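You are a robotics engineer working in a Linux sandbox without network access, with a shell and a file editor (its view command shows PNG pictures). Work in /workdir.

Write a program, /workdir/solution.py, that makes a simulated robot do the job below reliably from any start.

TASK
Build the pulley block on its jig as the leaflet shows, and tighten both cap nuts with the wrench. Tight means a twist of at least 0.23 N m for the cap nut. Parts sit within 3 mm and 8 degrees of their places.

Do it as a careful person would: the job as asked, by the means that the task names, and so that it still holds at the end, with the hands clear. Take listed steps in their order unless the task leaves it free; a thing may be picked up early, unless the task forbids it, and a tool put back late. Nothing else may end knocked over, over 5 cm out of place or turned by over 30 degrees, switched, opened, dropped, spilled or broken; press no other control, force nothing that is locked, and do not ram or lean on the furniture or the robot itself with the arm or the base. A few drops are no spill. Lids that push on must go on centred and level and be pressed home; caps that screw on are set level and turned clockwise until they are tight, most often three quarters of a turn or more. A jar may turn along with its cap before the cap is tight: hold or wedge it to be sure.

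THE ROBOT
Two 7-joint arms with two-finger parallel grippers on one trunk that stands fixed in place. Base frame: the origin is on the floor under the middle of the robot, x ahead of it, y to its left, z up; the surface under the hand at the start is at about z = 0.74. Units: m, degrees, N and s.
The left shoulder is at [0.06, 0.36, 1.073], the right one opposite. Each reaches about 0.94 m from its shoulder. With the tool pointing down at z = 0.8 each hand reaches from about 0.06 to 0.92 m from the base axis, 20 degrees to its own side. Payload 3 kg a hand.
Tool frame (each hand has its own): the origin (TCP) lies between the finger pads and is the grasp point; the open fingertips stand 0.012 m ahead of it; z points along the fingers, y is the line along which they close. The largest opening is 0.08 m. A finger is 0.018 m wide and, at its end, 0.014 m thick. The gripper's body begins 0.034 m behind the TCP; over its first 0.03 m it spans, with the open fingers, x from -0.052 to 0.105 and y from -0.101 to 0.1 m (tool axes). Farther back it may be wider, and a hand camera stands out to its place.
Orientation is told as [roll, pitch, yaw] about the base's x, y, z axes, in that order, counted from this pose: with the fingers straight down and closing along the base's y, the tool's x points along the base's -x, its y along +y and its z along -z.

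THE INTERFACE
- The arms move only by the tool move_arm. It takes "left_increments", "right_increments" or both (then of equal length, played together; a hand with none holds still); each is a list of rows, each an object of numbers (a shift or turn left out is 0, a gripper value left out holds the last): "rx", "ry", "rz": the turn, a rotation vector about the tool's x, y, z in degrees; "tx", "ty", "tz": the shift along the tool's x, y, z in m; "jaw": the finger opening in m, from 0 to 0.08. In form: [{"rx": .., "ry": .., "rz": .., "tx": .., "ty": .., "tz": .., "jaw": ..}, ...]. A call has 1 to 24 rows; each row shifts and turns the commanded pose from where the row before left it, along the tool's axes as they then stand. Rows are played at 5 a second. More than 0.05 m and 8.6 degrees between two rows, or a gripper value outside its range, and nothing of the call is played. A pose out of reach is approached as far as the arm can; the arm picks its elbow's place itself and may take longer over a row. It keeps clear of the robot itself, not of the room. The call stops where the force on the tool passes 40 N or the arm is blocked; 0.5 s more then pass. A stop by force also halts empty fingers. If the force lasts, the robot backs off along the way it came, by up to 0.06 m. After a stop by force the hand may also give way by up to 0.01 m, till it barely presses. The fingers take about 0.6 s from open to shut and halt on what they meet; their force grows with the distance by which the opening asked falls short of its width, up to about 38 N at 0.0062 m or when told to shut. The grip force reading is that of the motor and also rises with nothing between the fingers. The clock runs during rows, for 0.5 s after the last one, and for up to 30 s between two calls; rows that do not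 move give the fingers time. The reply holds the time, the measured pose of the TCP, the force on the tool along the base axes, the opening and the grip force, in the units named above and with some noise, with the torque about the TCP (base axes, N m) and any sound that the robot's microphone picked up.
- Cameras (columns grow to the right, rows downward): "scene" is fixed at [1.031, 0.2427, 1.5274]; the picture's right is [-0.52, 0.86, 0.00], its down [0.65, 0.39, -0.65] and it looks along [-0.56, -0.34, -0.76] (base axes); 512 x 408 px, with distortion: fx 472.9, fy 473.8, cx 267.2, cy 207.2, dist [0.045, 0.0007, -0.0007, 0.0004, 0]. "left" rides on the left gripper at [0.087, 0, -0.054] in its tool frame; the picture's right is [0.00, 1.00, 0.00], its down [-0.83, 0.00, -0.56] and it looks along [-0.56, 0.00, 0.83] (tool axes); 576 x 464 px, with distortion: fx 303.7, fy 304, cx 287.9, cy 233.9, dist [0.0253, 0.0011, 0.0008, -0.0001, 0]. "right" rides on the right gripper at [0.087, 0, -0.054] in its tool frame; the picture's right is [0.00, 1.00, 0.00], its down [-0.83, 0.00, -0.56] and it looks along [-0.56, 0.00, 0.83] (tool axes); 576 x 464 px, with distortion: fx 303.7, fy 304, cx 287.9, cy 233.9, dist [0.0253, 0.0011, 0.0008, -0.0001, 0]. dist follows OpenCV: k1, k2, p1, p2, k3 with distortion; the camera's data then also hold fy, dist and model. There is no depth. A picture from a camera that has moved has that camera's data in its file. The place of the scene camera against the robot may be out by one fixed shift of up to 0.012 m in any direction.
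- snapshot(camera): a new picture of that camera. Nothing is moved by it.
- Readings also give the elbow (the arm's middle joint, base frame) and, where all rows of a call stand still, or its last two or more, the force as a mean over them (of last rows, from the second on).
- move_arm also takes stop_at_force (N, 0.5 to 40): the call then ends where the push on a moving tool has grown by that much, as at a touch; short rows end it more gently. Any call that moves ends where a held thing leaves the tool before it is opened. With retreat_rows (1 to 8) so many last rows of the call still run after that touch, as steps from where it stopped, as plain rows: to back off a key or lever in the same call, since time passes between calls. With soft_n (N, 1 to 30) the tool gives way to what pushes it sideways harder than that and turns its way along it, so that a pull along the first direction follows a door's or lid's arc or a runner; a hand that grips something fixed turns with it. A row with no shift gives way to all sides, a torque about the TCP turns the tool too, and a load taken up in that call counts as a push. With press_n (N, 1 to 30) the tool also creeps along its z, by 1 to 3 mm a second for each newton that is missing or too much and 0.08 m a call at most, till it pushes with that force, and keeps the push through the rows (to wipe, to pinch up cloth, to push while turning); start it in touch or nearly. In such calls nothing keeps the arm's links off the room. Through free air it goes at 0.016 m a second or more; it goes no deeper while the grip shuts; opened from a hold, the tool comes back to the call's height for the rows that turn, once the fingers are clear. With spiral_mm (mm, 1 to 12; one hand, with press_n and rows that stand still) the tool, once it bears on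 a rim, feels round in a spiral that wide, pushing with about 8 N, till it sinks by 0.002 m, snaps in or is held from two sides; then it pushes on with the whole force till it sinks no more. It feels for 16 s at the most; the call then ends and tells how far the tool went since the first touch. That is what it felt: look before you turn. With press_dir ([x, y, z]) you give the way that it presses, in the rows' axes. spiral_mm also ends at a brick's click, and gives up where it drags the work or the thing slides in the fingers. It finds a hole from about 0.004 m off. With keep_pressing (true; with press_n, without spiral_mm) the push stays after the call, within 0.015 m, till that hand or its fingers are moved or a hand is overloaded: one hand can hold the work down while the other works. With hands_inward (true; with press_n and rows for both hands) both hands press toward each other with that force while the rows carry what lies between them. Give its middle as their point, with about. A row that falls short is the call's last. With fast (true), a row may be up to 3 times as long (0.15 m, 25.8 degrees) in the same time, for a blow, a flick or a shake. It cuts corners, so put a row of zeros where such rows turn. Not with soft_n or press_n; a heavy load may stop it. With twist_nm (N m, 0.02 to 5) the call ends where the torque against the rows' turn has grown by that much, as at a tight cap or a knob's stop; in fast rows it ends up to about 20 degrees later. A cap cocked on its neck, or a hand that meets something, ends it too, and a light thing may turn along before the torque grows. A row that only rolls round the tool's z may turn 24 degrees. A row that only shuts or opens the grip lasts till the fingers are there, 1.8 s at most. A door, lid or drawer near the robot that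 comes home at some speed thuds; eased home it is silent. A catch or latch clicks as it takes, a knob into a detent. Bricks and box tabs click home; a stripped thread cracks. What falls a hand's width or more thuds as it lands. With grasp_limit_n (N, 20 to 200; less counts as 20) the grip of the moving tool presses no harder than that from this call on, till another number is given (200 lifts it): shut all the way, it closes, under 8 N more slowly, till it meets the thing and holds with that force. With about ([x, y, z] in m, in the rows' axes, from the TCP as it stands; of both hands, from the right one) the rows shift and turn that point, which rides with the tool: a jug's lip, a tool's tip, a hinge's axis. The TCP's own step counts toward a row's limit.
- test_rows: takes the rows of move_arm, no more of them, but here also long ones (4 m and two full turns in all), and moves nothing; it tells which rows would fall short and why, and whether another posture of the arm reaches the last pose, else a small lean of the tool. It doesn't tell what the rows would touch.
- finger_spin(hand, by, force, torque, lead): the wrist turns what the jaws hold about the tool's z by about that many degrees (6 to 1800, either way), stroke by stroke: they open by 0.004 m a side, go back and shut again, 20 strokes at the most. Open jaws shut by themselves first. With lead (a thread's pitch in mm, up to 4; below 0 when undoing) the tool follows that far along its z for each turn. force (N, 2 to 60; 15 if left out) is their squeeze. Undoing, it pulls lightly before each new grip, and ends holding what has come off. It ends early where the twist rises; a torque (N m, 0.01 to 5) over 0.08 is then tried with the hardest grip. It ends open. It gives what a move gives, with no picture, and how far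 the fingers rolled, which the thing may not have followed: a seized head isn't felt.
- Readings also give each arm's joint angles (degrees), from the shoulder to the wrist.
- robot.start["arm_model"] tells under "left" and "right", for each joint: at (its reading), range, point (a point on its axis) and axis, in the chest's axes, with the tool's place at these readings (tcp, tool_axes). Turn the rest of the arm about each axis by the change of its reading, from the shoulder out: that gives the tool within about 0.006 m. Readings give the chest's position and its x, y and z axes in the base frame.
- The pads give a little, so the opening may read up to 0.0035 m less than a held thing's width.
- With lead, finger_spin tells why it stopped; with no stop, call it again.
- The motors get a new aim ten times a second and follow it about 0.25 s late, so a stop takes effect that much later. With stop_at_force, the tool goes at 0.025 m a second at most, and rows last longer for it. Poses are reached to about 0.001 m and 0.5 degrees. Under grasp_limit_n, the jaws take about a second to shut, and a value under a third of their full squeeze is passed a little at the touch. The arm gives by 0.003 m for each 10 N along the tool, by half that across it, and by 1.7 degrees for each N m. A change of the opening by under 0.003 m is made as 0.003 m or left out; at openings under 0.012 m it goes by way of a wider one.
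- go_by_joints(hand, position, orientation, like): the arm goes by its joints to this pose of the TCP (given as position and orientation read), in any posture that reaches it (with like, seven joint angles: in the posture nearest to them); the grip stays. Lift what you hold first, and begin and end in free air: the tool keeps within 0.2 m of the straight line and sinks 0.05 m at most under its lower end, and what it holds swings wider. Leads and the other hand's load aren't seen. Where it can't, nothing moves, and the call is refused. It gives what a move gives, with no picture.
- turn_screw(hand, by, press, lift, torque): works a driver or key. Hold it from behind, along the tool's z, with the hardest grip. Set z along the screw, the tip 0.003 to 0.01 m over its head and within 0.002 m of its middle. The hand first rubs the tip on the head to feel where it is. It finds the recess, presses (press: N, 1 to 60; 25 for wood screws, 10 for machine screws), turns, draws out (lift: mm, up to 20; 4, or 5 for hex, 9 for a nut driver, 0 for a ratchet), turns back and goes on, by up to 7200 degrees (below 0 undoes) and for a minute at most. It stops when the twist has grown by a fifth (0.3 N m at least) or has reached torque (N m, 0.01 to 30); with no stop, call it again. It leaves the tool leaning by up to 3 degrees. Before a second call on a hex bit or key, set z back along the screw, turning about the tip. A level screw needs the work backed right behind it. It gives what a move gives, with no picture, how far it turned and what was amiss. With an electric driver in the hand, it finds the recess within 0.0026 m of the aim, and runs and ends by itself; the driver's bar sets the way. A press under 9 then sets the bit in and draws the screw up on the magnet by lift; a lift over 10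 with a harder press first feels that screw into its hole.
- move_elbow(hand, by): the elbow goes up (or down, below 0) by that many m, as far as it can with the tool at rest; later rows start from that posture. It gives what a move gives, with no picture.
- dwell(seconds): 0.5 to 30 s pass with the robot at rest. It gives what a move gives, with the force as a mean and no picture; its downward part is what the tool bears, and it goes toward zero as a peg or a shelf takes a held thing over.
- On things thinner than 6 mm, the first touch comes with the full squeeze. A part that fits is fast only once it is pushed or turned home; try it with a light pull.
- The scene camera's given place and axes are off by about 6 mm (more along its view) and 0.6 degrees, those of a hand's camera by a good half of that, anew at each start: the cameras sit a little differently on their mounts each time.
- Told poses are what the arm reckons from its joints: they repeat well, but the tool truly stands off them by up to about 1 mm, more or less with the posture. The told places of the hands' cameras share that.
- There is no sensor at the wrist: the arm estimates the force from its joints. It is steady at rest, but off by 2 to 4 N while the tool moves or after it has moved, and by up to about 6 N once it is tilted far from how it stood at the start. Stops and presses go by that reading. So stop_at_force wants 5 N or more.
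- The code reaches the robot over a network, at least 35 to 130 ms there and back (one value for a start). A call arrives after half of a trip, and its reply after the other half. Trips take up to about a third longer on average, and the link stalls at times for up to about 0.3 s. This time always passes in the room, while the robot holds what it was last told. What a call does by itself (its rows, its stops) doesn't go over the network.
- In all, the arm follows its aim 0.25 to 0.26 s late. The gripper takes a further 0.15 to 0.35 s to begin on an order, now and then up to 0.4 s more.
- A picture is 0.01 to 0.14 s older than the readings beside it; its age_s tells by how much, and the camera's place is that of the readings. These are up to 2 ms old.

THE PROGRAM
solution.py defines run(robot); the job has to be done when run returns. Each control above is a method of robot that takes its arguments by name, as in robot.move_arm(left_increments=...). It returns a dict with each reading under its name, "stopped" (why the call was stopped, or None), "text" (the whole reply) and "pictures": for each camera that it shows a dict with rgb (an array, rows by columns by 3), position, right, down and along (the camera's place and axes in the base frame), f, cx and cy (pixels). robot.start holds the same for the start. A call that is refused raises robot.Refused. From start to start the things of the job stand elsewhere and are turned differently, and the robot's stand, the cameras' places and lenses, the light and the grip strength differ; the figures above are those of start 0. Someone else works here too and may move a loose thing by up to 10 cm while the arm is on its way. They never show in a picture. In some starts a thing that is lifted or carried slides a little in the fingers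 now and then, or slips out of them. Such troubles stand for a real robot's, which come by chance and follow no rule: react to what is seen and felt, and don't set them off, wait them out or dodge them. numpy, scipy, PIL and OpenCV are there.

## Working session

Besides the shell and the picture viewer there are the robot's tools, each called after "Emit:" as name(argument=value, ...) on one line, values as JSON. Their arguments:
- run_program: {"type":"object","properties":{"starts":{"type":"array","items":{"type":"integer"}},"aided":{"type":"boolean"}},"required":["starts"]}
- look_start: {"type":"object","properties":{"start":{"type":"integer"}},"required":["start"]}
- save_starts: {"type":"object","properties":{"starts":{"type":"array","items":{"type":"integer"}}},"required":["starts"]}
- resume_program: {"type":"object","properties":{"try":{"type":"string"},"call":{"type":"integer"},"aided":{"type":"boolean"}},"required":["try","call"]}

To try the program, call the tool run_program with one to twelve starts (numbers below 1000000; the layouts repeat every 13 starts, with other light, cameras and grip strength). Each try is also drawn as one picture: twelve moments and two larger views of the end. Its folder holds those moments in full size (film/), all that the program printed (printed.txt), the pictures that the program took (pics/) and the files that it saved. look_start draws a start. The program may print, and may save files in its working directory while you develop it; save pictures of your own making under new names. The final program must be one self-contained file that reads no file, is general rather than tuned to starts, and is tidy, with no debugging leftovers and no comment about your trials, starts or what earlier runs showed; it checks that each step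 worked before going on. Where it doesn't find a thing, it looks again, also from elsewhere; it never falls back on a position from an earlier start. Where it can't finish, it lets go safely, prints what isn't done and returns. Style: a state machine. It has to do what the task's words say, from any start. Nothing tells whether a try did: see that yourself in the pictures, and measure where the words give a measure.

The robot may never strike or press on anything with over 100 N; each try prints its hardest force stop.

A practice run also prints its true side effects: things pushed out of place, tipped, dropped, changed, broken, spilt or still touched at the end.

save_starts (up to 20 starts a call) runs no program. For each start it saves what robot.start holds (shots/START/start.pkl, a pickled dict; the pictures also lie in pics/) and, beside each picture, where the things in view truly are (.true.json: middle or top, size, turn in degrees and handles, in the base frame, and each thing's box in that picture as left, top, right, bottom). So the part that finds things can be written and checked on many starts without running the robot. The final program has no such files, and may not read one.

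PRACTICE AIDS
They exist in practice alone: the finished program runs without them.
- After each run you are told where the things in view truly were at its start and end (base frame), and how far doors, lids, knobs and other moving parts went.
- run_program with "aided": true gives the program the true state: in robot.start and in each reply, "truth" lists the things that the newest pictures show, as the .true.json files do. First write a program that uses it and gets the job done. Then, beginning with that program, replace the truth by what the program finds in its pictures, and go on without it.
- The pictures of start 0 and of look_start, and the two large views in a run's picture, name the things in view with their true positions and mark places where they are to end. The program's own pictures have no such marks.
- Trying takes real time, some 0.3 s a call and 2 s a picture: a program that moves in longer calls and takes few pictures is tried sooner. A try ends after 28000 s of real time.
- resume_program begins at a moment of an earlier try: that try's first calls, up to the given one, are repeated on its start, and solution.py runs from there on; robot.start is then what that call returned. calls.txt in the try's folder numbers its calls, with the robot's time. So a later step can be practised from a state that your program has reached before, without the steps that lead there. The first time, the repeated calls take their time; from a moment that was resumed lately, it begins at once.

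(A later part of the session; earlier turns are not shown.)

```bash
cd /workdir && cat src/b_shapes.py; cat dev/hook.py; cat dev/st.py; cat dev/dry.py
```

```text
# ---------------------------------------------------------------------------
# The shapes of the things (mm). A part's origin is the middle of its underside.
# ---------------------------------------------------------------------------

TABLE = 0.74
STUD_SPAN = 36 * MM
STUD_TOP = 79.3 * MM
RAIL_HEIGHT = 10 * MM
LEAFLET_SLOPE, LEAFLET_TOP = 1.72, 0.27
BOARD_TOP = 0.41        # the height of the board at the back of the bench
ALONG_X = pose_of(np.array([[0, 0, 1], [1, 0, 0], [0, 1, 0]]))     # outline in y and z
ALONG_Y = pose_of(np.array([[1, 0, 0], [0, 0, -1], [0, 1, 0]]))    # outline in x and z


def ring(diameter, hole, low, high, **options):
    return Prism(circle(diameter), low, high, [circle(hole)], **options)


def hexagon(across_flats):
    return circle(across_flats / np.cos(np.pi / 6), count=6)


def wrench_shape():
    along = np.array([12, 25, 40, 60, 110, 140, 165])
    half = np.array([18.5, 16, 16.2, 16.2, 17.8, 20, 26]) / 2
    handle = np.vstack([np.c_[along, -half], np.c_[along, half][::-1]])
    slot = [[16.8, -8.6], [-3, -8.6], [-7.1, 0], [-3, 8.6], [16.8, 8.6]]
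    head = Prism(np.vstack([arc(19.4, 50, 310), slot]), -3, 2.5, shows="top")
    socket = arc(9.65, 0, 360, count=13)
    return Shape(Prism(circle(26.15), -5.1, 6, [socket[:-1]], shows="top", spacing=1),
                 Lines(np.c_[socket, np.full(13, -5.1)], np.c_[arc(13.9, 45, 315), np.full(24, 4.9)]),
                 Prism(handle, -2.6, 1, shows="top"),
                 Placed(head, shift(182.2 * MM, 0.5 * MM) @ turn(z=15.4)))


JIG = Shape(
    Prism(rectangle(-84, 84, -44, 44), 0, 8.2, shows="top", spacing=4),
    Prism(stadium(129.7, 58), 8.2, 23.5, shows="top", spacing=3),
    *[Prism(rectangle(x - 22, x + 22, -43.6, -32.4), 0, 8.5, shows="top", spacing=3)
      for x in (-36, 36)],
    *[Prism(circle(9.8, (x, 0)), 23.5, 78, shows="sides") for x in (-36, 36)],
    *[Prism(circle(7.9, (x, 0)), 78, 79.1, shows="top", spacing=1) for x in (-36, 36)])
BOLTS = Shape(*[Prism(outline + (x, y), 8, top, shows="top") for x in (-72.2, 72.2) for y in (-32, 32)
                for outline, top in ((circle(17.7), 8.7), (hexagon(10.5), 14.6))])
LEAFLET = Shape(Placed(Prism(rectangle(-210, 210, 0, 300), -3, 0, shows="top", spacing=6),
                       shift(z=6 * MM) @ turn(x=59.7)))
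LEAFLET_FOOT = Shape(Prism(rectangle(-210, 210, 0, 30), 0, 6))
SLEEVE = Shape(ring(17.8, 11.5, 0, 36.4, spacing=1))
SHEAVE = Shape(ring(56.2, 18.5, 13.9, 16.4, shows="top"), ring(46, 18.5, 0, 14, shows=""),
               Prism(circle(56.2), 0, 2.5, shows="top"))
DISC = Shape(ring(55.8, 20.1, 0, 3, shows="top"))
COLLAR = Shape(ring(21.9, 11.6, 0.5, 11.1, spacing=1))
HOOK = Shape(ring(27.2, 11.3, 0, 13, spacing=1.5),
             Tube(np.vstack([[[12, 0], [33, 0]], arc(20.8, 132.5, -117.5, (60.3, -2.1))]), 6.5, 12))
PLATE = Shape(Prism(stadium(130.2, 58.2), 0, 4, [circle(10.7, (x, 0)) for x in (-36, 36)],
                    shows="top"))
NUT = Shape(Prism(hexagon(17), 0, 16.2, [circle(10.3)], spacing=1),
            Prism(circle(16.4), 16.2, 18, shows="top", spacing=1),
            Prism(circle(10.6), 18, 21.4, shows="top", spacing=1))
WRENCH = wrench_shape()

BITE = 5 * MM           # how far ahead of the TCP the pads take hold
FINGER = Shape(Placed(Prism([[0, 10], [0, -6], [4, -7], [12, -36], [28, -36], [25, -24],
                             [14.5, -4], [14.5, 10]], -9, 9), ALONG_X))
FINGER_BULK = Placed(Prism([[0, 12], [0, -34], [27, -34], [26, -24], [14.5, -4], [14.5, 12]], -9, 9),
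                     ALONG_X).hull(4 * MM)
HAND_BULK = np.vstack([
    Placed(Prism([[-21, -34], [21, -34], [21, -35], [-21, -35]], -94, 94), ALONG_Y).hull(8 * MM),
    Placed(Prism([[-26, -43], [26, -43], [31, -105], [-31, -105]], -102, 102), ALONG_Y).hull(0.02),
    Placed(Prism([[-53, -37], [-26, -37], [-26, -85], [-53, -85]], -16, 16), ALONG_Y).hull(9 * MM),
    Placed(Prism([[28, -84], [70, -51], [89, -38], [109, -69], [90, -84]], -18, 18),
           ALONG_Y).hull(9 * MM),
    Prism(circle(120), -290, -105).hull(0.04)])


def fingers_at(tool, opening):
    return [(FINGER, tool @ turn(z=side) @ shift(y=opening / 2)) for side in (0, 180)]


def hand_points(*openings):
    """Points on the outside of the hand, with its fingers at each of these openings."""
    return np.vstack([HAND_BULK] + [(FINGER_BULK + [0, opening / 2, 0]) * [1, side, 1]
                                    for opening in openings for side in (-1, 1)])


def finger_marks(opening):
    """The edges of the pads that the hand's own camera sees."""
    lines = np.array([[[8.6, 9.63, -4], [8.6, 9.63, 7]], [[9.07, 1, 9.69], [9.07, 8.5, 9.69]],
                      [[-6, 8.28, -5.28], [6, 8.28, -5.28]], [[-8.85, 1, -5.1], [-8.85, 7, -5.1]],
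                      [[8.7, 14.43, -3], [8.7, 14.43, 7]]]) + [0, opening / 2 / MM, 0]
    return Shape(Lines(*lines, *(lines * [1, -1, 1])))


# ---------------------------------------------------------------------------
# The kinds of part
# ---------------------------------------------------------------------------

def on_side(radius, length):
    return shift(z=radius * MM) @ turn(y=90) @ shift(z=-length / 2 * MM) @ turn(z=90)


def twins(step, height=None):
    """The turns about the z axis by steps and, given a part's height, the same upside down."""
    flips = [EYE] if height is None else [EYE, shift(z=height * MM) @ turn(x=180)]
    return np.array([flip @ turn(z=yaw) for flip in flips for yaw in range(0, 360, step)])


@dataclass(frozen=True, eq=False)
class Grip:
    frame: np.ndarray   # in the part's frame: where the pads bear; they close along its y axis
    width: float
    cost: float
    firm: bool          # a grip that is not firm serves only for moving the part about the table
    play: float = 9 * MM    # by how much the fingers open wider than that
    give: float = 4 * MM    # by how much they may shut beyond it
    slack: float = 5.5 * MM     # how much higher they still hold well

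    @property
    def opening(self):
        return self.width + self.play


def grips(width, places, yaws, cost=0.0, firm=True, **more):
    return tuple(Grip(shift(x * MM, 0, z * MM) @ turn(z=yaw), width * MM, cost, firm, **more)
                 for x, z in places for yaw in yaws)


@dataclass(frozen=True, eq=False)
class Kind:
    name: str
    shape: Shape
    colour: str
    level: float        # the height at which it shows best on a map
    far_share: float    # the share of its edges that a survey's pictures show at the least
    share: float        # the same for pictures from close by
    period: float       # the turn about its z axis that brings it onto itself; 0 if it is round
    twins: np.ndarray   # the ways in which it may be put on its stud
    grips: tuple
    rests: tuple = (EYE,)       # the ways in which it comes to rest on the table
    rises: tuple = ()           # how much higher it may lie, on rails or rests
    play: tuple = (0.3 * MM, 0.3, 0.3)      # how far it may be off these: in height, roll and pitch

    @cached_property
    def centre(self):
        return np.mean(self.shape.bounds, axis=0)

    @cached_property
    def reach(self):
        """How far it extends from its middle."""
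        return np.linalg.norm(self.shape.hull - self.centre, axis=1).max()

    @cached_property
    def centred_rests(self):
        """The rests, each with the part's middle over the origin."""
        return np.array([shift(*-apply(rest, self.centre)[:2]) @ rest for rest in self.rests])

    def shows_yaw(self, pose):
        return self.period > 0 or 45 < tilt_of(pose) < 135


ALL_ROUND = range(0, 360, 15)
HANDLE = {"play": 14 * MM, "slack": 1.5 * MM}
plate = Kind("cheek plate", PLATE, "yellow", 8 * MM, 0.55, 0.55, 180, twins(180),
             grips(58, [(0, 2)], (0, 180)) + grips(58, [(-22, 2), (22, 2)], (0, 180), 1, False),
             rises=(5 * MM, 10 * MM), play=(3 * MM, 4, 2))
wrench = Kind("wrench", WRENCH, "grey", 15 * MM, 0.42, 0.4, 360, twins(60),
              grips(17.5, [(72, 0)], [0], **HANDLE) + grips(17.5, [(60, 0)], [0], 1, **HANDLE)
              + grips(17.5, [(72, 0), (92, 0), (112, 0)], (0, 180), 0.3, False, **HANDLE),
              (shift(z=5.2 * MM),), rises=(12 * MM,), play=(1.5 * MM, 1, 2))
hook = Kind("hook", HOOK, "red", 8 * MM, 0.42, 0.42, 360, twins(360, 13),
            grips(27, [(0, 6.5)], (0, 180)) + grips(27, [(0, 6.5)], (-30, 30, 150, 210), 1),
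            (EYE, shift(z=13 * MM) @ turn(x=180)))
sheave = Kind("sheave", SHEAVE, "pale", 15 * MM, 0.62, 0.6, 0, twins(15),
              grips(56, [(0, 11)], ALL_ROUND))
disc = Kind("disc", DISC, "grey", 8 * MM, 0.55, 0.5, 0, twins(15), grips(56, [(0, 1.5)], ALL_ROUND),
            rises=(5 * MM, 10 * MM), play=(3 * MM, 4, 4))
sleeve = Kind("sleeve", SLEEVE, "yellow", 15 * MM, 0.54, 0.48, 0, twins(15, 36.4),
              grips(18, [(0, 25), (0, 11.4)], ALL_ROUND), (EYE, on_side(8.9, 36.4)))
collar = Kind("collar", COLLAR, "dark", 8 * MM, 0.55, 0.47, 0, twins(15, 11.6),
              grips(22, [(0, 5.8)], ALL_ROUND) + grips(22, [(0, 9.5)], ALL_ROUND, 1.5),
              (EYE, on_side(10.9, 11.6)))
nut = Kind("cap nut", NUT, "pale", 15 * MM, 0.25, 0.32, 60, twins(15),
           grips(17, [(0, 10)], range(0, 360, 60)) + grips(19, [(0, 10)], range(30, 360, 60), 1)
           + tuple(Grip(turn(z=yaw) @ shift(aside * MM, 0, 10.7 * MM) @ turn(x=side), 21.5 * MM,
                        2 + aside / 10, False)
                   for yaw, aside in ((0, 0), (0, 6), (180, 6)) for side in (-90, 90)),
           (on_side(8.5, 21), EYE))
KINDS = plate, wrench, hook, sheave, disc, sleeve, collar, nut      # the plainest to see come first


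@dataclass(eq=False)
class Part:
    kind: Kind
    pose: np.ndarray
    fallen: bool = False    # whether it may lie askew, or on top of something

    @property
    def body(self):
        return self.kind.shape, self.pose

    @property
    def middle(self):
        return apply(self.pose, self.kind.centre)

    @property
    def box(self):
        """The lowest and the highest corner of a box around it."""
        return np.percentile(apply(self.pose, self.kind.shape.hull), (0, 100), axis=0)


# ---- dev hook ----
import pickle as _pk, time as _tm, traceback as _tb
_log = open('log.txt', 'w'); _jlog = open('joints.txt', 'w'); _n = [0]; _tag = ['']; _calls = [0]; _job = [None]; _truth = [None]; _t = [0]
def LOG(*a):
    with np.printoptions(precision=2, suppress=True, linewidth=200):
        print(*[round(float(x), 2) if isinstance(x, (float, np.floating)) else x for x in a], file=_log, flush=True)
def P6(T):
    return None if T is None else '(%.1f %.1f %.1f y%.1f t%.1f)' % (*(T[:3, 3] * 1000 - [0, 0, 740]), heading(T[:, 0]), tilt_of(T))
def D6(a, b): return step_between(a, b) * [1e3, 1e3, 1e3, 1, 1, 1]
_View_init = View.__init__
def _vinit(self, picture, camera, tool=None, opening=None, wood=None):
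    _View_init(self, picture, camera, tool, opening, wood); self.n = _n[0]
    p = {k: v for k, v in picture.items() if k != 'rgb'}
    p['png'] = cv2.imencode('.png', np.asarray(picture['rgb']))[1]
    j = _job[0]
    _pk.dump(dict(pic=p, camera=camera, tool=tool, opening=opening, wood=wood, tag=_tag[0], truth=_truth[0], hold=j.hold, part=j.part and (j.part.kind.name, j.part.pose),
                  jig=j.bench and j.bench.jig, mounted=j.bench and [(q.kind.name, q.pose) for q in j.bench.mounted], loose=j.bench and [(q.kind.name, q.pose) for q in j.bench.loose]), open('v%03d.pkl' % _n[0], 'wb')); _n[0] += 1
View.__init__ = _vinit
class _Robot:
    def __init__(s, r): s._r = r
    def __getattr__(s, k):
        f = getattr(s._r, k)
        if k in ('start', 'Refused'): return f
        def g(**kw):
            r = f(**kw); _calls[0] += 1; _t[0] = r.get('time_s', _t[0])
            if k == 'snapshot': _truth[0] = r.get('truth')
            else: print(_calls[0], k, *[r.get(h + x) for h in ('left', 'right') for x in ('_position', '_orientation', '_joint angles', '_elbow')], file=_jlog, flush=True)
            odd = [l for l in r['text'].split('\n') if l and not l.startswith(('left_', 'right_', 'chest', 'time_s', 'hardest press', 'stops so', 'left joints', 'right joints', 'picture'))]
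            if odd and k != 'snapshot': LOG('      !', _calls[0], k, [a for a in kw if 'incr' not in a][:1], ' | '.join(odd).split('; the commanded')[0].replace('the force on the tool changed by as much as was asked', 'touch')[:230])
            return r
        return g
def _true(kind, p):
    c = [t for t in _truth[0] or [] if kind.name.split()[-1] in t['name']]
    if not c: return ''
    t = min(c, key=lambda t: np.linalg.norm(np.array(t['centre']) - p))
    return 'true%s y%s t%s' % (np.round((np.array(t['centre']) - p) * 1e3).astype(int).tolist(), t.get('yaw'), t.get('tilt'))
def _wrap(name, say):
    f = globals()[name]
    def g(*a, **k):
        r = f(*a, **k); say(r, *a, **k); return r
    globals()[name] = g
_wrap('calibrate', lambda r, v, j: LOG('   cal', D6(CAMERA_MOUNT, r[0]), P6(r[1]), r[2]))
_wrap('find_in_hand', lambda r, v, kind, hold, *a: LOG('   hand v%d' % v.n, D6(EYE, inverse(r[0]) @ hold @ EYE)[3:], 'mid', (apply(inverse(r[0]), kind.centre) - apply(inverse(hold), kind.centre)) * 1e3, 'sh', r[1], 'w', v.opening * 1e3, _true(kind, apply(v.tool @ inverse(r[0]), kind.centre))))
_wrap('find_pivoted', lambda r, v, kind, hold, *a: LOG('   pivot v%d' % v.n, D6(EYE, inverse(r[0]) @ hold @ EYE)[3:], 'mid', (apply(inverse(r[0]), kind.centre) - apply(inverse(hold), kind.centre)) * 1e3, 'sh', r[1], 'w', v.opening * 1e3, _true(kind, apply(v.tool @ inverse(r[0]), kind.centre))))
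Job.see_hold.__defaults__ = Job.see_hold.__defaults__[:-1] + (find_in_hand,)
_wrap('find_on_stud', lambda r, v, kind, seat, *a: LOG('   stud v%d' % v[-1].n, D6(seat, r[0]), 'sh', r[1], _true(kind, apply(r[0], kind.centre))))
_wrap('sightings', lambda r, m, kind, *a: _tag[0] == 'inspect' and LOG('   seen v%d' % m.views[-1].n, [(P6(p.pose), _true(kind, p.middle)) for p in r]))
_wrap('find_fallen', lambda r, v, kind, *a: LOG('   fallen v%d' % v[-1].n, r and (P6(r.pose), _true(kind, r.middle))))
_wrap('refine', lambda r, v, kind, pose, *a: _tag[0] in ('pick', 'put_back') and LOG('   refine v%d' % v[-1].n, (r[0][:3, 3] - pose[:3, 3]) * 1e3, D6(pose, r[0])[3:], 'sh', r[1], _true(kind, apply(r[0], kind.centre))))
_wrap('find_through_ring', lambda r, v, pose, w: LOG('   through v%d' % v.n, D6(pose, r), P6(r), _true(nut, apply(r, nut.centre))))
_rh = Job.ring_height
def _r(self):
    r = _rh(self); LOG('   ring', r * 1e3, P6(self.arm.tool @ inverse(self.hold)), np.array(self.arm.read('wrist_force')), np.array(self.arm.read('ft_torque')), _true(nut, self.seat(self.steps[0])[:3, 3])); return r
Job.ring_height = _r
_feel = Arm.feel
def _f(self, *a):
    r = _feel(self, *a); LOG('   feel short', r * 1e3, P6(self.tool), np.array(self.read('wrist_force'))); return r
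Arm.feel = _f
def _state(name):
    f = getattr(Job, name)
    def g(self):
        _tag[0] = name; _job[0] = self; t = _tm.process_time()
        if name not in ('choose', 'plan', 'carry'): LOG(name.upper(), self.part.kind.name if self.part else '', 'call', _calls[0], 't%d' % _t[0], 'v%d' % _n[0])
        if name == 'choose' and self.bench and self.hold is None and self.steps:
            b = self.bench
            _pk.dump(dict(jig=b.jig, leaflet=b.leaflet, top=b.top, ground=b.ground, light=b.rails, parts=[(p.kind.name, p.pose) for p in b.loose], mounted=[(p.kind.name, p.pose) for p in b.mounted],
                          arms=[(a.side, a.mount, a.jig) for a in self.arms], woods=[a.wood for a in self.arms], fixed=b.fixed, fallen=[p.fallen for p in b.loose], arm=self.arm.side, steps=len(self.steps), nuts={k: b.mounted.index(v) for k, v in self.nuts.items()}, home=self.wrench_home), open('c%04d.pkl' % _calls[0], 'wb'))
        try: r = f(self)
        except Exception as e:
            LOG('   EXC', repr(e), '' if isinstance(e, Hindered) else _tb.format_exc()); raise
        if name == 'plan' and self.inspected: LOG('   plan', self.way and (self.way.arm.side, P6(self.way.tool), round(self.way.cost, 1), self.way.firm), 'clearing' * self.clearing)
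        if name == 'survey': LOG('   loose', [(p.kind.name[-4:], *np.round(p.middle[:2] * 1e3).astype(int).tolist()) for p in self.bench.loose])
        if _tm.process_time() - t > 25: LOG('   cpu', _tm.process_time() - t, 'MB', __import__('resource').getrusage(0).ru_maxrss // 1024)
        return r
    setattr(Job, name, g)
for _s in State: _state(_s.name.lower())
def run(robot):
    Job(_Robot(robot)).run()
exec(open('/workdir/dev/sv.py').read())
class Fake:
    class Refused(Exception): pass
    def __init__(s,n): s.start=pickle.load(open('/workdir/shots/%d/start.pkl'%(n%13),'rb'))
def job(run,c):
    d=glob.glob('/workdir/runs/%s'%run)[0]; s=pickle.load(open(d+'/c%04d.pkl'%c,'rb'))
    j=Job(Fake(int(d.split('start')[-1])))
    b=j.bench=Bench(s['jig'],s['leaflet']); b.fixed=s['ground']; b.top,b.ground,b.rails=s['top'],s['ground'],s['light']
    b.bare=b.top&(cv2.blur(b.rails,(3,3))<0.3); b.loose=[Part(KN[n],p) for n,p in s['parts']]; b.mounted=[Part(KN[n],p) for n,p in s['mounted']]
    for a,(side,mount,jig) in zip(j.arms,s['arms']):
        a.mount,a.jig=mount,jig
        if side==s['arm']: j.arm=a
    for a, w in zip(j.arms, s.get('woods', [])): a.wood = w
    for p, f in zip(b.loose, s.get('fallen', [])): p.fallen = f
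    b.fixed = s.get('fixed', b.fixed)
    j.steps=list(STEPS[len(STEPS)-s['steps']:]); j.nuts={k:b.mounted[i] for k,i in s['nuts'].items()}; j.wrench_home=s['home']; j.surveys=1
    return j
def bench_image(b,marks=(),scale=1):
    h=b.relief().tight-TABLE
    im=cv2.applyColorMap(np.uint8(np.clip(np.sqrt(h/0.1),0,1)*255),cv2.COLORMAP_TURBO)[:,:,::-1].copy()
    top=b.top.repeat(2,0).repeat(2,1); im[(h<=0)&top]=(120,90,50); im[(h<=0)&~top]=(0,0,0); im[(h<=0)&(b.rails.repeat(2,0).repeat(2,1)>0.3)]=(220,200,150)
    for p in marks: cv2.circle(im,tuple(np.rint((np.array(p)[:2]-AREA[0])/MM).astype(int).tolist()),2,(255,255,255),-1)
    return cv2.resize(np.ascontiguousarray(im.transpose(1,0,2)[::-1,::-1]),None,fx=scale,fy=scale,interpolation=cv2.INTER_AREA)
exec(open('/workdir/dev/st.py').read())
R=np.random.default_rng(1)
def fresh(s):
    d=pickle.load(open('/workdir/dev/bench%d.pkl'%s,'rb')); j=Dry(Fake(s))
    b=j.bench=Bench(d['jig'],d['leaflet']); b.fixed=d['ground']; b.top,b.ground,b.rails=d['top'],d['ground'],d['light']; b.bare=b.top&(cv2.blur(b.rails,(3,3))<0.3); b.loose=[Part(KN[n],p) for n,p in d['parts']]
    b.bare&=Relief(0*b.ground,[p.body for p in b.loose if p.kind.rises]).is_free()
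    j.surveys=1; j.out=[]; j.arm=j.arms[0]; return j
def jitter(pose,mm,deg): return shift(*R.normal(0,mm*MM,2))@about_middle(Shape(Prism(circle(1),0,1)),pose,R.normal(0,deg))
class Dry(Job):
    def inspect(s): s.inspected=True; s.part.pose=jitter(s.part.pose,0.5,0.5); return State.PLAN
    def drag(s): s.out.append('DRAG! '+s.part.kind.name+str(np.round(s.part.middle*1e3))); return State.FINISH
    def survey(s): s.out.append('SURVEY!'); return State.CHOOSE
    def pick(s):
        s.arm=s.way.arm; s.hold=nudged(inverse(s.part.pose)@s.way.tool,R.normal(0,1,6)*[4e-4,2e-4,4e-4,.3,.3,.3]); s.bench.loose.remove(s.part)
        if s.part.kind is wrench and s.wrench_home is None: s.wrench_home=s.part.pose
        s.out.append('%s %s%.0f c%.1f'%(s.part.kind.name[-4:],s.arm.side[0],180-tilt_of(s.way.tool),s.way.cost)+('x%d'%(s.way.grip.frame[0,3]*1e3) if s.part.kind is wrench else '')); return State.CARRY
    def lay_down(s,pose):
        s.out.append('LAY(%d,%d,y%d,t%d)'%(*pose[:2,3]*1e3,heading(pose[:,0]),tilt_of(pose))); s.hold=None; s.part.pose=jitter(pose,1,2); s.inspected=False; s.bench.loose.append(s.part)
    def mount(s):
        s.part.pose=s.end.pose; s.hold=None; s.bench.mounted.append(s.part)
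        if s.part.kind is nut: s.part.pose=s.seat(s.steps[0])@turn(z=R.uniform(0,60)); s.nuts[s.steps[0].stud]=s.part; s.part.need=R.uniform(26,42)
        s.out.append('|'); return s.step_done()
    def fit(s):
        n=s.nuts[s.steps[0].stud]; a=min(s.end.swing,n.need); n.need-=a; n.pose=n.pose@turn(z=-a); s.out.append('fit c%.1f y%d s%d'%(s.end.cost,heading(s.end.pose[:,0]),s.end.swing)); return s.step_done() if n.need<=0 else State.CARRY
    def put_back(s):
        p,lift=s.end.pose,s.end.lift; s.out.append('back t%.0f +%.0f'%(tilt_of(p),lift*1e3)); s.hold=None; return s.step_done()
    def finish(s): s.out.append('LEFT %d'%len(s.steps) if s.steps else 'OK')
if sys.argv[0].endswith('dry.py'):
    for n in map(int,sys.argv[1:]):
        t=time.time(); j=fresh(n%13)
        if n>=13:
            j.bench.mounted=[Part(s.kind,j.seat(s)@turn(z=R.uniform(0,60)*(s.kind is nut))) for s in STEPS[:10]]; j.steps=list(STEPS[10:]); j.bench.loose=[p for p in j.bench.loose if p.kind is wrench]
            j.nuts={-1:j.bench.mounted[8],1:j.bench.mounted[9]}
            for p in j.nuts.values(): p.need=R.uniform(26,42)
        j.state=State.CHOOSE; j.run(); print(n,' '.join(j.out),'%.0fs'%(time.time()-t),flush=True)
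```

```bash
cd /workdir && ls runs/049_start51 | head -5; grep -n "met something" runs/049_start51/log.txt | head -20; tail -60 runs/049_start51/log.txt | cut -c1-220
```

```text
c0054.pkl
c0087.pkl
c0120.pkl
c0151.pkl
c0172.pkl
135:   EXC Hindered('the hand met something on its way down to the cheek plate') 
147:   EXC Hindered('the hand met something on its way down to the cheek plate') 
169:   EXC Hindered('the hand met something on its way down to the cheek plate') 
181:   EXC Hindered('the hand met something on its way down to the cheek plate') 
193:   EXC Hindered('the hand met something on its way down to the cheek plate') 
205:   EXC Hindered('the hand met something on its way down to the cheek plate') 
217:   EXC Hindered('the hand met something on its way down to the cheek plate') 
228:   EXC Hindered('the hand met something on its way down to the cheek plate') 
240:   EXC Hindered('the hand met something on its way down to the cheek plate') 
252:   EXC Hindered('the hand met something on its way down to the cheek plate') 
264:   EXC Hindered('the hand met something on its way down to the cheek plate') 
276:   EXC Hindered('the hand met something on its way down to the cheek plate') 
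288:   EXC Hindered('the hand met something on its way down to the cheek plate') 
299:   EXC Hindered('the hand met something on its way down to the cheek plate') 
SURVEY  call 634 t1661 v213
   loose [('late', 290, 203), ('ench', 335, -40), (' nut', 737, 181), (' nut', 533, 220)]
   cpu 42.5 MB 519
INSPECT cheek plate call 650 t1689 v221
   seen v223 [('(290.2 203.2 10.4 y174.0 t0.2)', 'true[0, 1, 0] y174.0 t0')]
   plan ('left', '(292.1 203.0 17.0 y-6.0 t157.5)', np.float64(16.5), np.True_) 
PICK cheek plate call 656 t1733 v224
   refine v224 [-0.4  -0.05 -0.07] [ 0.26 -0.14  0.01] sh 0.87 true[0, 1, 0] y174.0 t0
      ! 664 move_arm ['stop_at_force'] stopped in row 7 (left hand): the force on the tool passed its limit at 40 N (the readings are from after the stop)
   feel short 7.74 (291.3 203.3 24.2 y-6.1 t157.4) [-0.3 -0.2  1.2]
   EXC Hindered('the hand met something on its way down to the cheek plate') 
RECOVER cheek plate call 664 t1747 v225
SURVEY  call 666 t1751 v225
   loose [('late', 290, 203), ('ench', 335, -40), (' nut', 533, 220), (' nut', 737, 181)]
   cpu 27.09 MB 520
INSPECT cheek plate call 683 t1782 v233
   seen v235 [('(290.2 203.4 10.2 y173.9 t0.1)', 'true[0, 1, 0] y174.0 t0')]
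   plan ('left', '(292.1 203.2 16.9 y173.9 t157.5)', np.float64(19.7), np.True_) 
PICK cheek plate call 689 t1822 v236
   refine v236 [ 0.26  0.47 -0.28] [0.05 0.08 0.03] sh 0.93 true[0, 0, 0] y174.0 t0
      ! 695 move_arm ['stop_at_force'] stopped in row 7 (left hand): the force on the tool passed its limit at 55 N (the readings are from after the stop)
   feel short 7.55 (292.0 202.6 23.9 y173.6 t157.6) [-1.7 -0.8  2.7]
   EXC Hindered('the hand met something on its way down to the cheek plate') 
RECOVER cheek plate call 695 t1836 v237
SURVEY  call 697 t1840 v237
   loose [('late', 290, 204), ('ench', 334, -40), (' nut', 736, 182), (' nut', 533, 220)]
   cpu 25.92 MB 520
INSPECT cheek plate call 713 t1868 v245
   seen v247 [('(290.1 203.4 10.0 y173.9 t0.1)', 'true[0, 1, 0] y174.0 t0')]
   plan ('left', '(292.0 203.2 16.6 y-6.1 t157.5)', np.float64(19.8), np.True_) 
PICK cheek plate call 719 t1905 v248
   refine v248 [-0.17 -0.12  0.21] [ 0.09 -0.13  0.09] sh 0.86 true[0, 1, 0] y174.0 t0
      ! 727 move_arm ['stop_at_force'] stopped in row 6 (left hand): the force on the tool passed its limit at 47 N (the readings are from after the stop)
   feel short 8.64 (292.6 202.4 24.7 y-5.9 t157.3) [-1.2 -0.6  2.2]
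   EXC Hindered('the hand met something on its way down to the cheek plate') 
RECOVER cheek plate call 727 t1918 v249
SURVEY  call 729 t1923 v249
   loose [('late', 291, 203), ('ench', 335, -40), (' nut', 737, 181), (' nut', 533, 220)]
   cpu 27.1 MB 520
INSPECT cheek plate call 745 t1952 v257
   seen v259 [('(290.0 203.1 10.3 y174.0 t0.2)', 'true[0, 1, 0] y174.0 t0')]
   plan ('left', '(291.9 202.9 16.8 y174.0 t157.5)', np.float64(22.6), np.True_) 
PICK cheek plate call 751 t1992 v260
   refine v260 [0.41 0.08 0.04] [-0.01  0.01 -0.01] sh 0.93 true[0, 1, 0] y174.0 t0
      ! 759 move_arm ['stop_at_force'] stopped in row 6 (left hand): the force on the tool passed its limit at 40 N (the readings are from after the stop)
   feel short 8.19 (291.6 203.3 24.5 y173.9 t157.6) [-1.   0.4  1.4]
   EXC Hindered('the hand met something on its way down to the cheek plate') 
RECOVER cheek plate call 759 t2008 v261
SURVEY  call 761 t2012 v261
   loose [('late', 291, 203), ('ench', 335, -40), (' nut', 533, 219), (' nut', 737, 181)]
INSPECT cheek plate call 778 t2043 v269
   seen v271 [('(290.0 203.4 9.9 y173.9 t0.1)', 'true[0, 1, 0] y174.0 t0')]
   plan ('left', '(291.9 203.2 16.5 y-6.1 t157.5)', np.float64(22.7), np.True_) 
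PICK cheek plate call 784 t2081 v272
   refine v272 [-0.16  0.09 -0.07] [ 0.07 -0.15  0.1 ] sh 0.87 true[0, 0, 0] y174.0 t0
      ! 791 move_arm ['stop_at_force'] stopped in row 7 (left hand): the force on the tool passed its limit at 40 N (the readings are from after the stop)
   feel short 8.28 (291.4 203.5 24.3 y-6.4 t157.7) [-0.3 -0.5  2.2]
   EXC Hindered('the hand met something on its way down to the cheek plate') 
RECOVER cheek plate call 791 t2094 v273
FINISH  call 793 t2097 v273
```

```bash
cd /workdir && cat dev/sv.py; sed -n 1,40p runs/049_start51/log.txt | cut -c1-220; sed -n 122,175p runs/049_start51/log.txt | cut -c1-220; ls runs/049_start51/*.png runs/049_start51/film | head -30; ls runs/049_start51/c*.pkl
```

```text
exec(open('/workdir/dev/lib.py').read())
KN={k.name:k for k in KINDS}
def lv(run,n):
    f=glob.glob('/workdir/runs/%s*/v%03d.pkl'%(run,n))[0]; v=load_v(f); v.d=pickle.load(open(f,'rb')); return v
def runs_views(run):
    d=glob.glob('/workdir/runs/%s'%run)[0]; out=[]
    for f in sorted(glob.glob(d+'/v*.pkl')):
        try: w=pickle.load(open(f,'rb'))
        except Exception: continue
        out.append((int(f[-7:-4]),w['tag'],w['part'] and w['part'][0],w['hold'] is not None))
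    return out
if __name__=='__main__' and sys.argv[0].endswith('sv.py'):
    run=sys.argv[1]; ims=[]
    for n in sys.argv[2:]:
        v=lv(run,int(n)); im=v.rgb.astype(np.uint8)[::-1,::-1].copy(); cv2.putText(im,n+' '+v.tag,(5,20),0,0.6,(0,255,0),2); ims.append(im)
    sheet(ims,W=576*min(3,len(ims)))
PREPARE  call 0 t0 v0
   cal [-0.27  1.4  -2.97  0.21  0.26 -0.08] (589.9 19.6 0.0 y-179.8 t0.0) 0.81
   cal [-2.54  0.41  1.1  -0.06  0.37  0.12] (589.9 19.5 0.0 y-179.9 t0.0) 0.78
SURVEY  call 38 t82 v9
   loose [('late', 288, 220), ('ench', 334, -40), ('hook', 322, 70), ('eave', 742, 46), ('eave', 527, 129), ('disc', 414, 185), ('eeve', 709, -34), ('llar', 672, 123), ('llar', 835, 5), (' nut', 737, 182), (' nut', 533, 
   cpu 36.44 MB 484
INSPECT cheek plate call 54 t111 v17
   seen v19 [('(288.8 219.4 5.3 y-2.6 t9.6)', 'true[0, 1, 2] y177.0 t13')]
   plan None clearing
DRAG cheek plate call 61 t156 v20
   drag (288.8 219.4 5.3 y-2.6 t9.6) ('right', '(309.2 198.2 23.4 y-48.8 t177.8)', array([ -0., -30.,   0.]))
      ! 63 move_arm ['stop_at_force'] stopped in row 12 (right hand): touch
   feel short 7.86 (309.1 198.9 27.3 y-48.6 t177.6) [ 1.  -0.4  2.4]
SURVEY  call 65 t174 v20
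   loose [('late', 293, 207), ('ench', 335, -40), ('hook', 322, 70), ('eave', 742, 46), ('eave', 527, 129), ('disc', 414, 185), ('eeve', 709, -34), ('llar', 835, 5), ('llar', 672, 123), (' nut', 533, 220), (' nut', 737, 
   cpu 31.43 MB 508
INSPECT sleeve call 87 t218 v28
   seen v30 [('(708.2 -33.4 0.0 y0.0 t0.1)', 'true[1, 0, 0] y-6.0 t0')]
   plan ('left', '(708.3 -33.5 30.0 y120.0 t180.0)', np.float64(0.0), np.True_) 
PICK sleeve call 93 t262 v31
   refine v31 [-0.11  0.29  0.  ] [-0.21 -0.   -0.  ] sh 0.71 true[1, 0, 0] y-6.0 t0
   feel short 0.38 (707.8 -33.6 29.9 y119.9 t179.8) [-0.1  0.1  1.3]
   hand v32 [-0.34 -0.33 -0.01] mid [0.03 0.05 0.52] sh 0.58 w 17.4 true[0, 0, 0] y-6.0 t0
MOUNT sleeve call 101 t277 v33
   hand v33 [-0.2  -0.82  0.  ] mid [0.04 0.11 0.43] sh 0.47 w 17.4 true[0, 1, 0] y-141.0 t0
      ! 110 move_arm ['stop_at_force'] stopped in row 10 (left hand): touch
   feel short 37.67 (625.8 19.4 93.5 y-14.5 t179.0) [ 0.3 -0.3  1. ]
      ! 111 move_arm ['press_n'] the left tool went since the first touch: [-0.0009, 0.0001, 0.0] | stopped in row 3 (left hand): it sank and bears again, or is held from two sides
   feel short 0.17 (625.2 19.5 56.0 y-14.3 t178.5) [ 0.7  0.4 -0.7]
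   hand v34 [ 0.17 -0.29  0.07] mid [ 0.03 -0.08  0.24] sh 0.6 w 17.4 true[0, 1, 1] y-141.0 t0
CHECK sleeve call 115 t306 v35
   stud v36 [ 0.38 -0.28 -0.21 -0.25 -0.41  0.  ] sh 0.66 true[0, 0, 1] y-140.0 t0
INSPECT sheave call 120 t319 v37
   seen v39 [('(526.4 128.7 0.1 y-0.0 t0.2)', 'true[1, 0, 0] y179.0 t0')]
   plan ('left', '(526.4 128.7 16.1 y45.0 t180.0)', np.float64(1.8), np.True_) 
PICK sheave call 127 t338 v40
   refine v40 [-0.09 -0.23 -0.07] [-0.11 -0.11 -0.  ] sh 0.92 true[1, 1, 0] y179.0 t0
   feel short 0.03 (526.6 128.2 15.6 y45.4 t179.7) [ 0.  -0.5  2.3]
   hand v41 [-0.23  0.01 -0.01] mid [-0.14  0.07  0.29] sh 0.82 w 53.4 true[0, 1, 0] y179.0 t0
MOUNT sheave call 137 t355 v42
MOUNT collar call 313 t767 v98
   hand v98 [0.04 0.2  0.02] mid [-0.01  0.03  0.3 ] sh 0.54 w 20.6 true[1, 0, 1] y-34.0 t0
   feel short -0.53 (554.9 21.0 66.3 y-134.7 t158.1) [ 0.1 -1.7  1.4]
   hand v99 [0.03 0.08 0.04] mid [-0.02 -0.03 -0.  ] sh 0.38 w 20.6 true[0, 0, 1] y-34.0 t0
CHECK collar call 324 t789 v100
   stud v101 [-0.16 -0.06  1.02  0.67  1.07 -0.  ] sh 0.58 true[0, 0, 1] y-34.0 t4
INSPECT cheek plate call 328 t799 v102
   seen v104 [('(292.8 207.2 10.2 y167.6 t16.0)', 'true[0, 0, 0] y167.0 t16')]
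   plan ('left', '(294.6 207.3 15.0 y166.7 t157.5)', np.float64(9.1), np.True_) 
PICK cheek plate call 335 t816 v105
   refine v105 [ 0.24  0.1  -0.17] [-0.19 -0.1   0.06] sh 0.9 true[0, 0, 0] y167.0 t16
      ! 341 move_arm ['stop_at_force'] stopped in row 9 (left hand): touch
   feel short 9.69 (294.8 207.3 24.2 y166.6 t157.6) [-1.  -1.   1.1]
   EXC Hindered('the hand met something on its way down to the cheek plate') 
RECOVER cheek plate call 341 t831 v106
SURVEY  call 343 t835 v106
   loose [('late', 293, 207), ('ench', 335, -39), (' nut', 737, 182), (' nut', 533, 221)]
   cpu 27.22 MB 513
INSPECT cheek plate call 359 t862 v114
   seen v116 [('(292.8 207.0 10.2 y167.6 t16.1)', 'true[0, 0, 0] y167.0 t16')]
   plan ('left', '(294.6 207.2 15.0 y-13.4 t157.5)', np.float64(9.1), np.True_) 
PICK cheek plate call 365 t902 v117
   refine v117 [-0.23  0.07  0.01] [ 0.11 -0.05  0.04] sh 0.82 true[0, 0, 0] y167.0 t16
      ! 372 move_arm ['stop_at_force'] stopped in row 9 (left hand): the force on the tool passed its limit at 46 N (the readings are from after the stop)
   feel short 9.6 (294.7 206.8 24.1 y-13.5 t157.3) [0.2 0.3 0.9]
   EXC Hindered('the hand met something on its way down to the cheek plate') 
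RECOVER cheek plate call 372 t915 v118
SURVEY  call 374 t919 v118
   loose [('late', 293, 207), ('ench', 334, -40), (' nut', 533, 219), (' nut', 737, 181)]
   cpu 26.84 MB 519
INSPECT cheek plate call 391 t949 v126
   seen v128 [('(292.7 207.1 10.2 y167.6 t16.0)', 'true[0, 0, 0] y167.0 t16')]
   plan ('left', '(294.6 207.2 15.0 y166.6 t157.5)', np.float64(12.0), np.True_) 
DRAG cheek plate call 397 t989 v129
   drag (292.7 207.1 10.2 y167.6 t16.0) ('right', '(311.0 191.6 30.4 y0.3 t176.1)', array([ -0., -30.,   0.]))
      ! 404 move_arm ['stop_at_force'] stopped in row 17 (right hand): the force on the tool passed its limit at 40 N (the readings are from after the stop)
   feel short 0.48 (309.4 193.0 26.9 y0.3 t176.3) [ 0.  -0.3  0. ]
SURVEY  call 406 t1026 v129
   loose [('late', 290, 204), ('ench', 334, -41), (' nut', 737, 182), (' nut', 533, 220)]
   cpu 33.29 MB 519
INSPECT cheek plate call 429 t1074 v137
   seen v139 [('(290.3 203.7 10.0 y174.0 t0.1)', 'true[0, 0, 0] y174.0 t0')]
   plan ('left', '(292.2 203.5 16.5 y174.0 t157.5)', np.float64(7.6), np.True_) 
PICK cheek plate call 435 t1117 v140
   refine v140 [ 0.12  0.29 -0.17] [ 0.09  0.01 -0.02] sh 0.93 true[0, 0, 0] y174.0 t0
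      ! 443 move_arm ['stop_at_force'] stopped in row 7 (left hand): touch
   feel short 8.07 (292.2 203.1 24.1 y173.9 t157.3) [-0.4  0.1  0.8]
   EXC Hindered('the hand met something on its way down to the cheek plate') 
RECOVER cheek plate call 443 t1134 v141
SURVEY  call 445 t1138 v141
   loose [('late', 291, 203), ('ench', 335, -39), (' nut', 737, 182), (' nut', 533, 221)]
   cpu 30.29 MB 519
INSPECT cheek plate call 461 t1167 v149
   seen v151 [('(290.2 203.6 10.0 y174.0 t0.2)', 'true[0, 0, 0] y174.0 t0')]
runs/049_start51/film.png

runs/049_start51/film:
00_0s.png
01_34s.png
02_88s.png
03_167s.png
04_302s.png
05_426s.png
06_677s.png
07_941s.png
08_1200s.png
09_1456s.png
10_1817s.png
11_2105s.png
runs/049_start51/c0054.pkl
runs/049_start51/c0087.pkl
runs/049_start51/c0120.pkl
runs/049_start51/c0151.pkl
runs/049_start51/c0172.pkl
runs/049_start51/c0201.pkl
runs/049_start51/c0234.pkl
runs/049_start51/c0268.pkl
runs/049_start51/c0296.pkl
runs/049_start51/c0328.pkl
runs/049_start51/c0359.pkl
runs/049_start51/c0391.pkl
runs/049_start51/c0429.pkl
runs/049_start51/c0461.pkl
runs/049_start51/c0493.pkl
runs/049_start51/c0524.pkl
runs/049_start51/c0555.pkl
runs/049_start51/c0586.pkl
runs/049_start51/c0618.pkl
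runs/049_start51/c0650.pkl
runs/049_start51/c0683.pkl
runs/049_start51/c0713.pkl
runs/049_start51/c0745.pkl
runs/049_start51/c0778.pkl
```

```bash
cd /workdir && python3 dev/sv.py 049_start51 17 18 19 137 138 140
```

```text
(no output)
```

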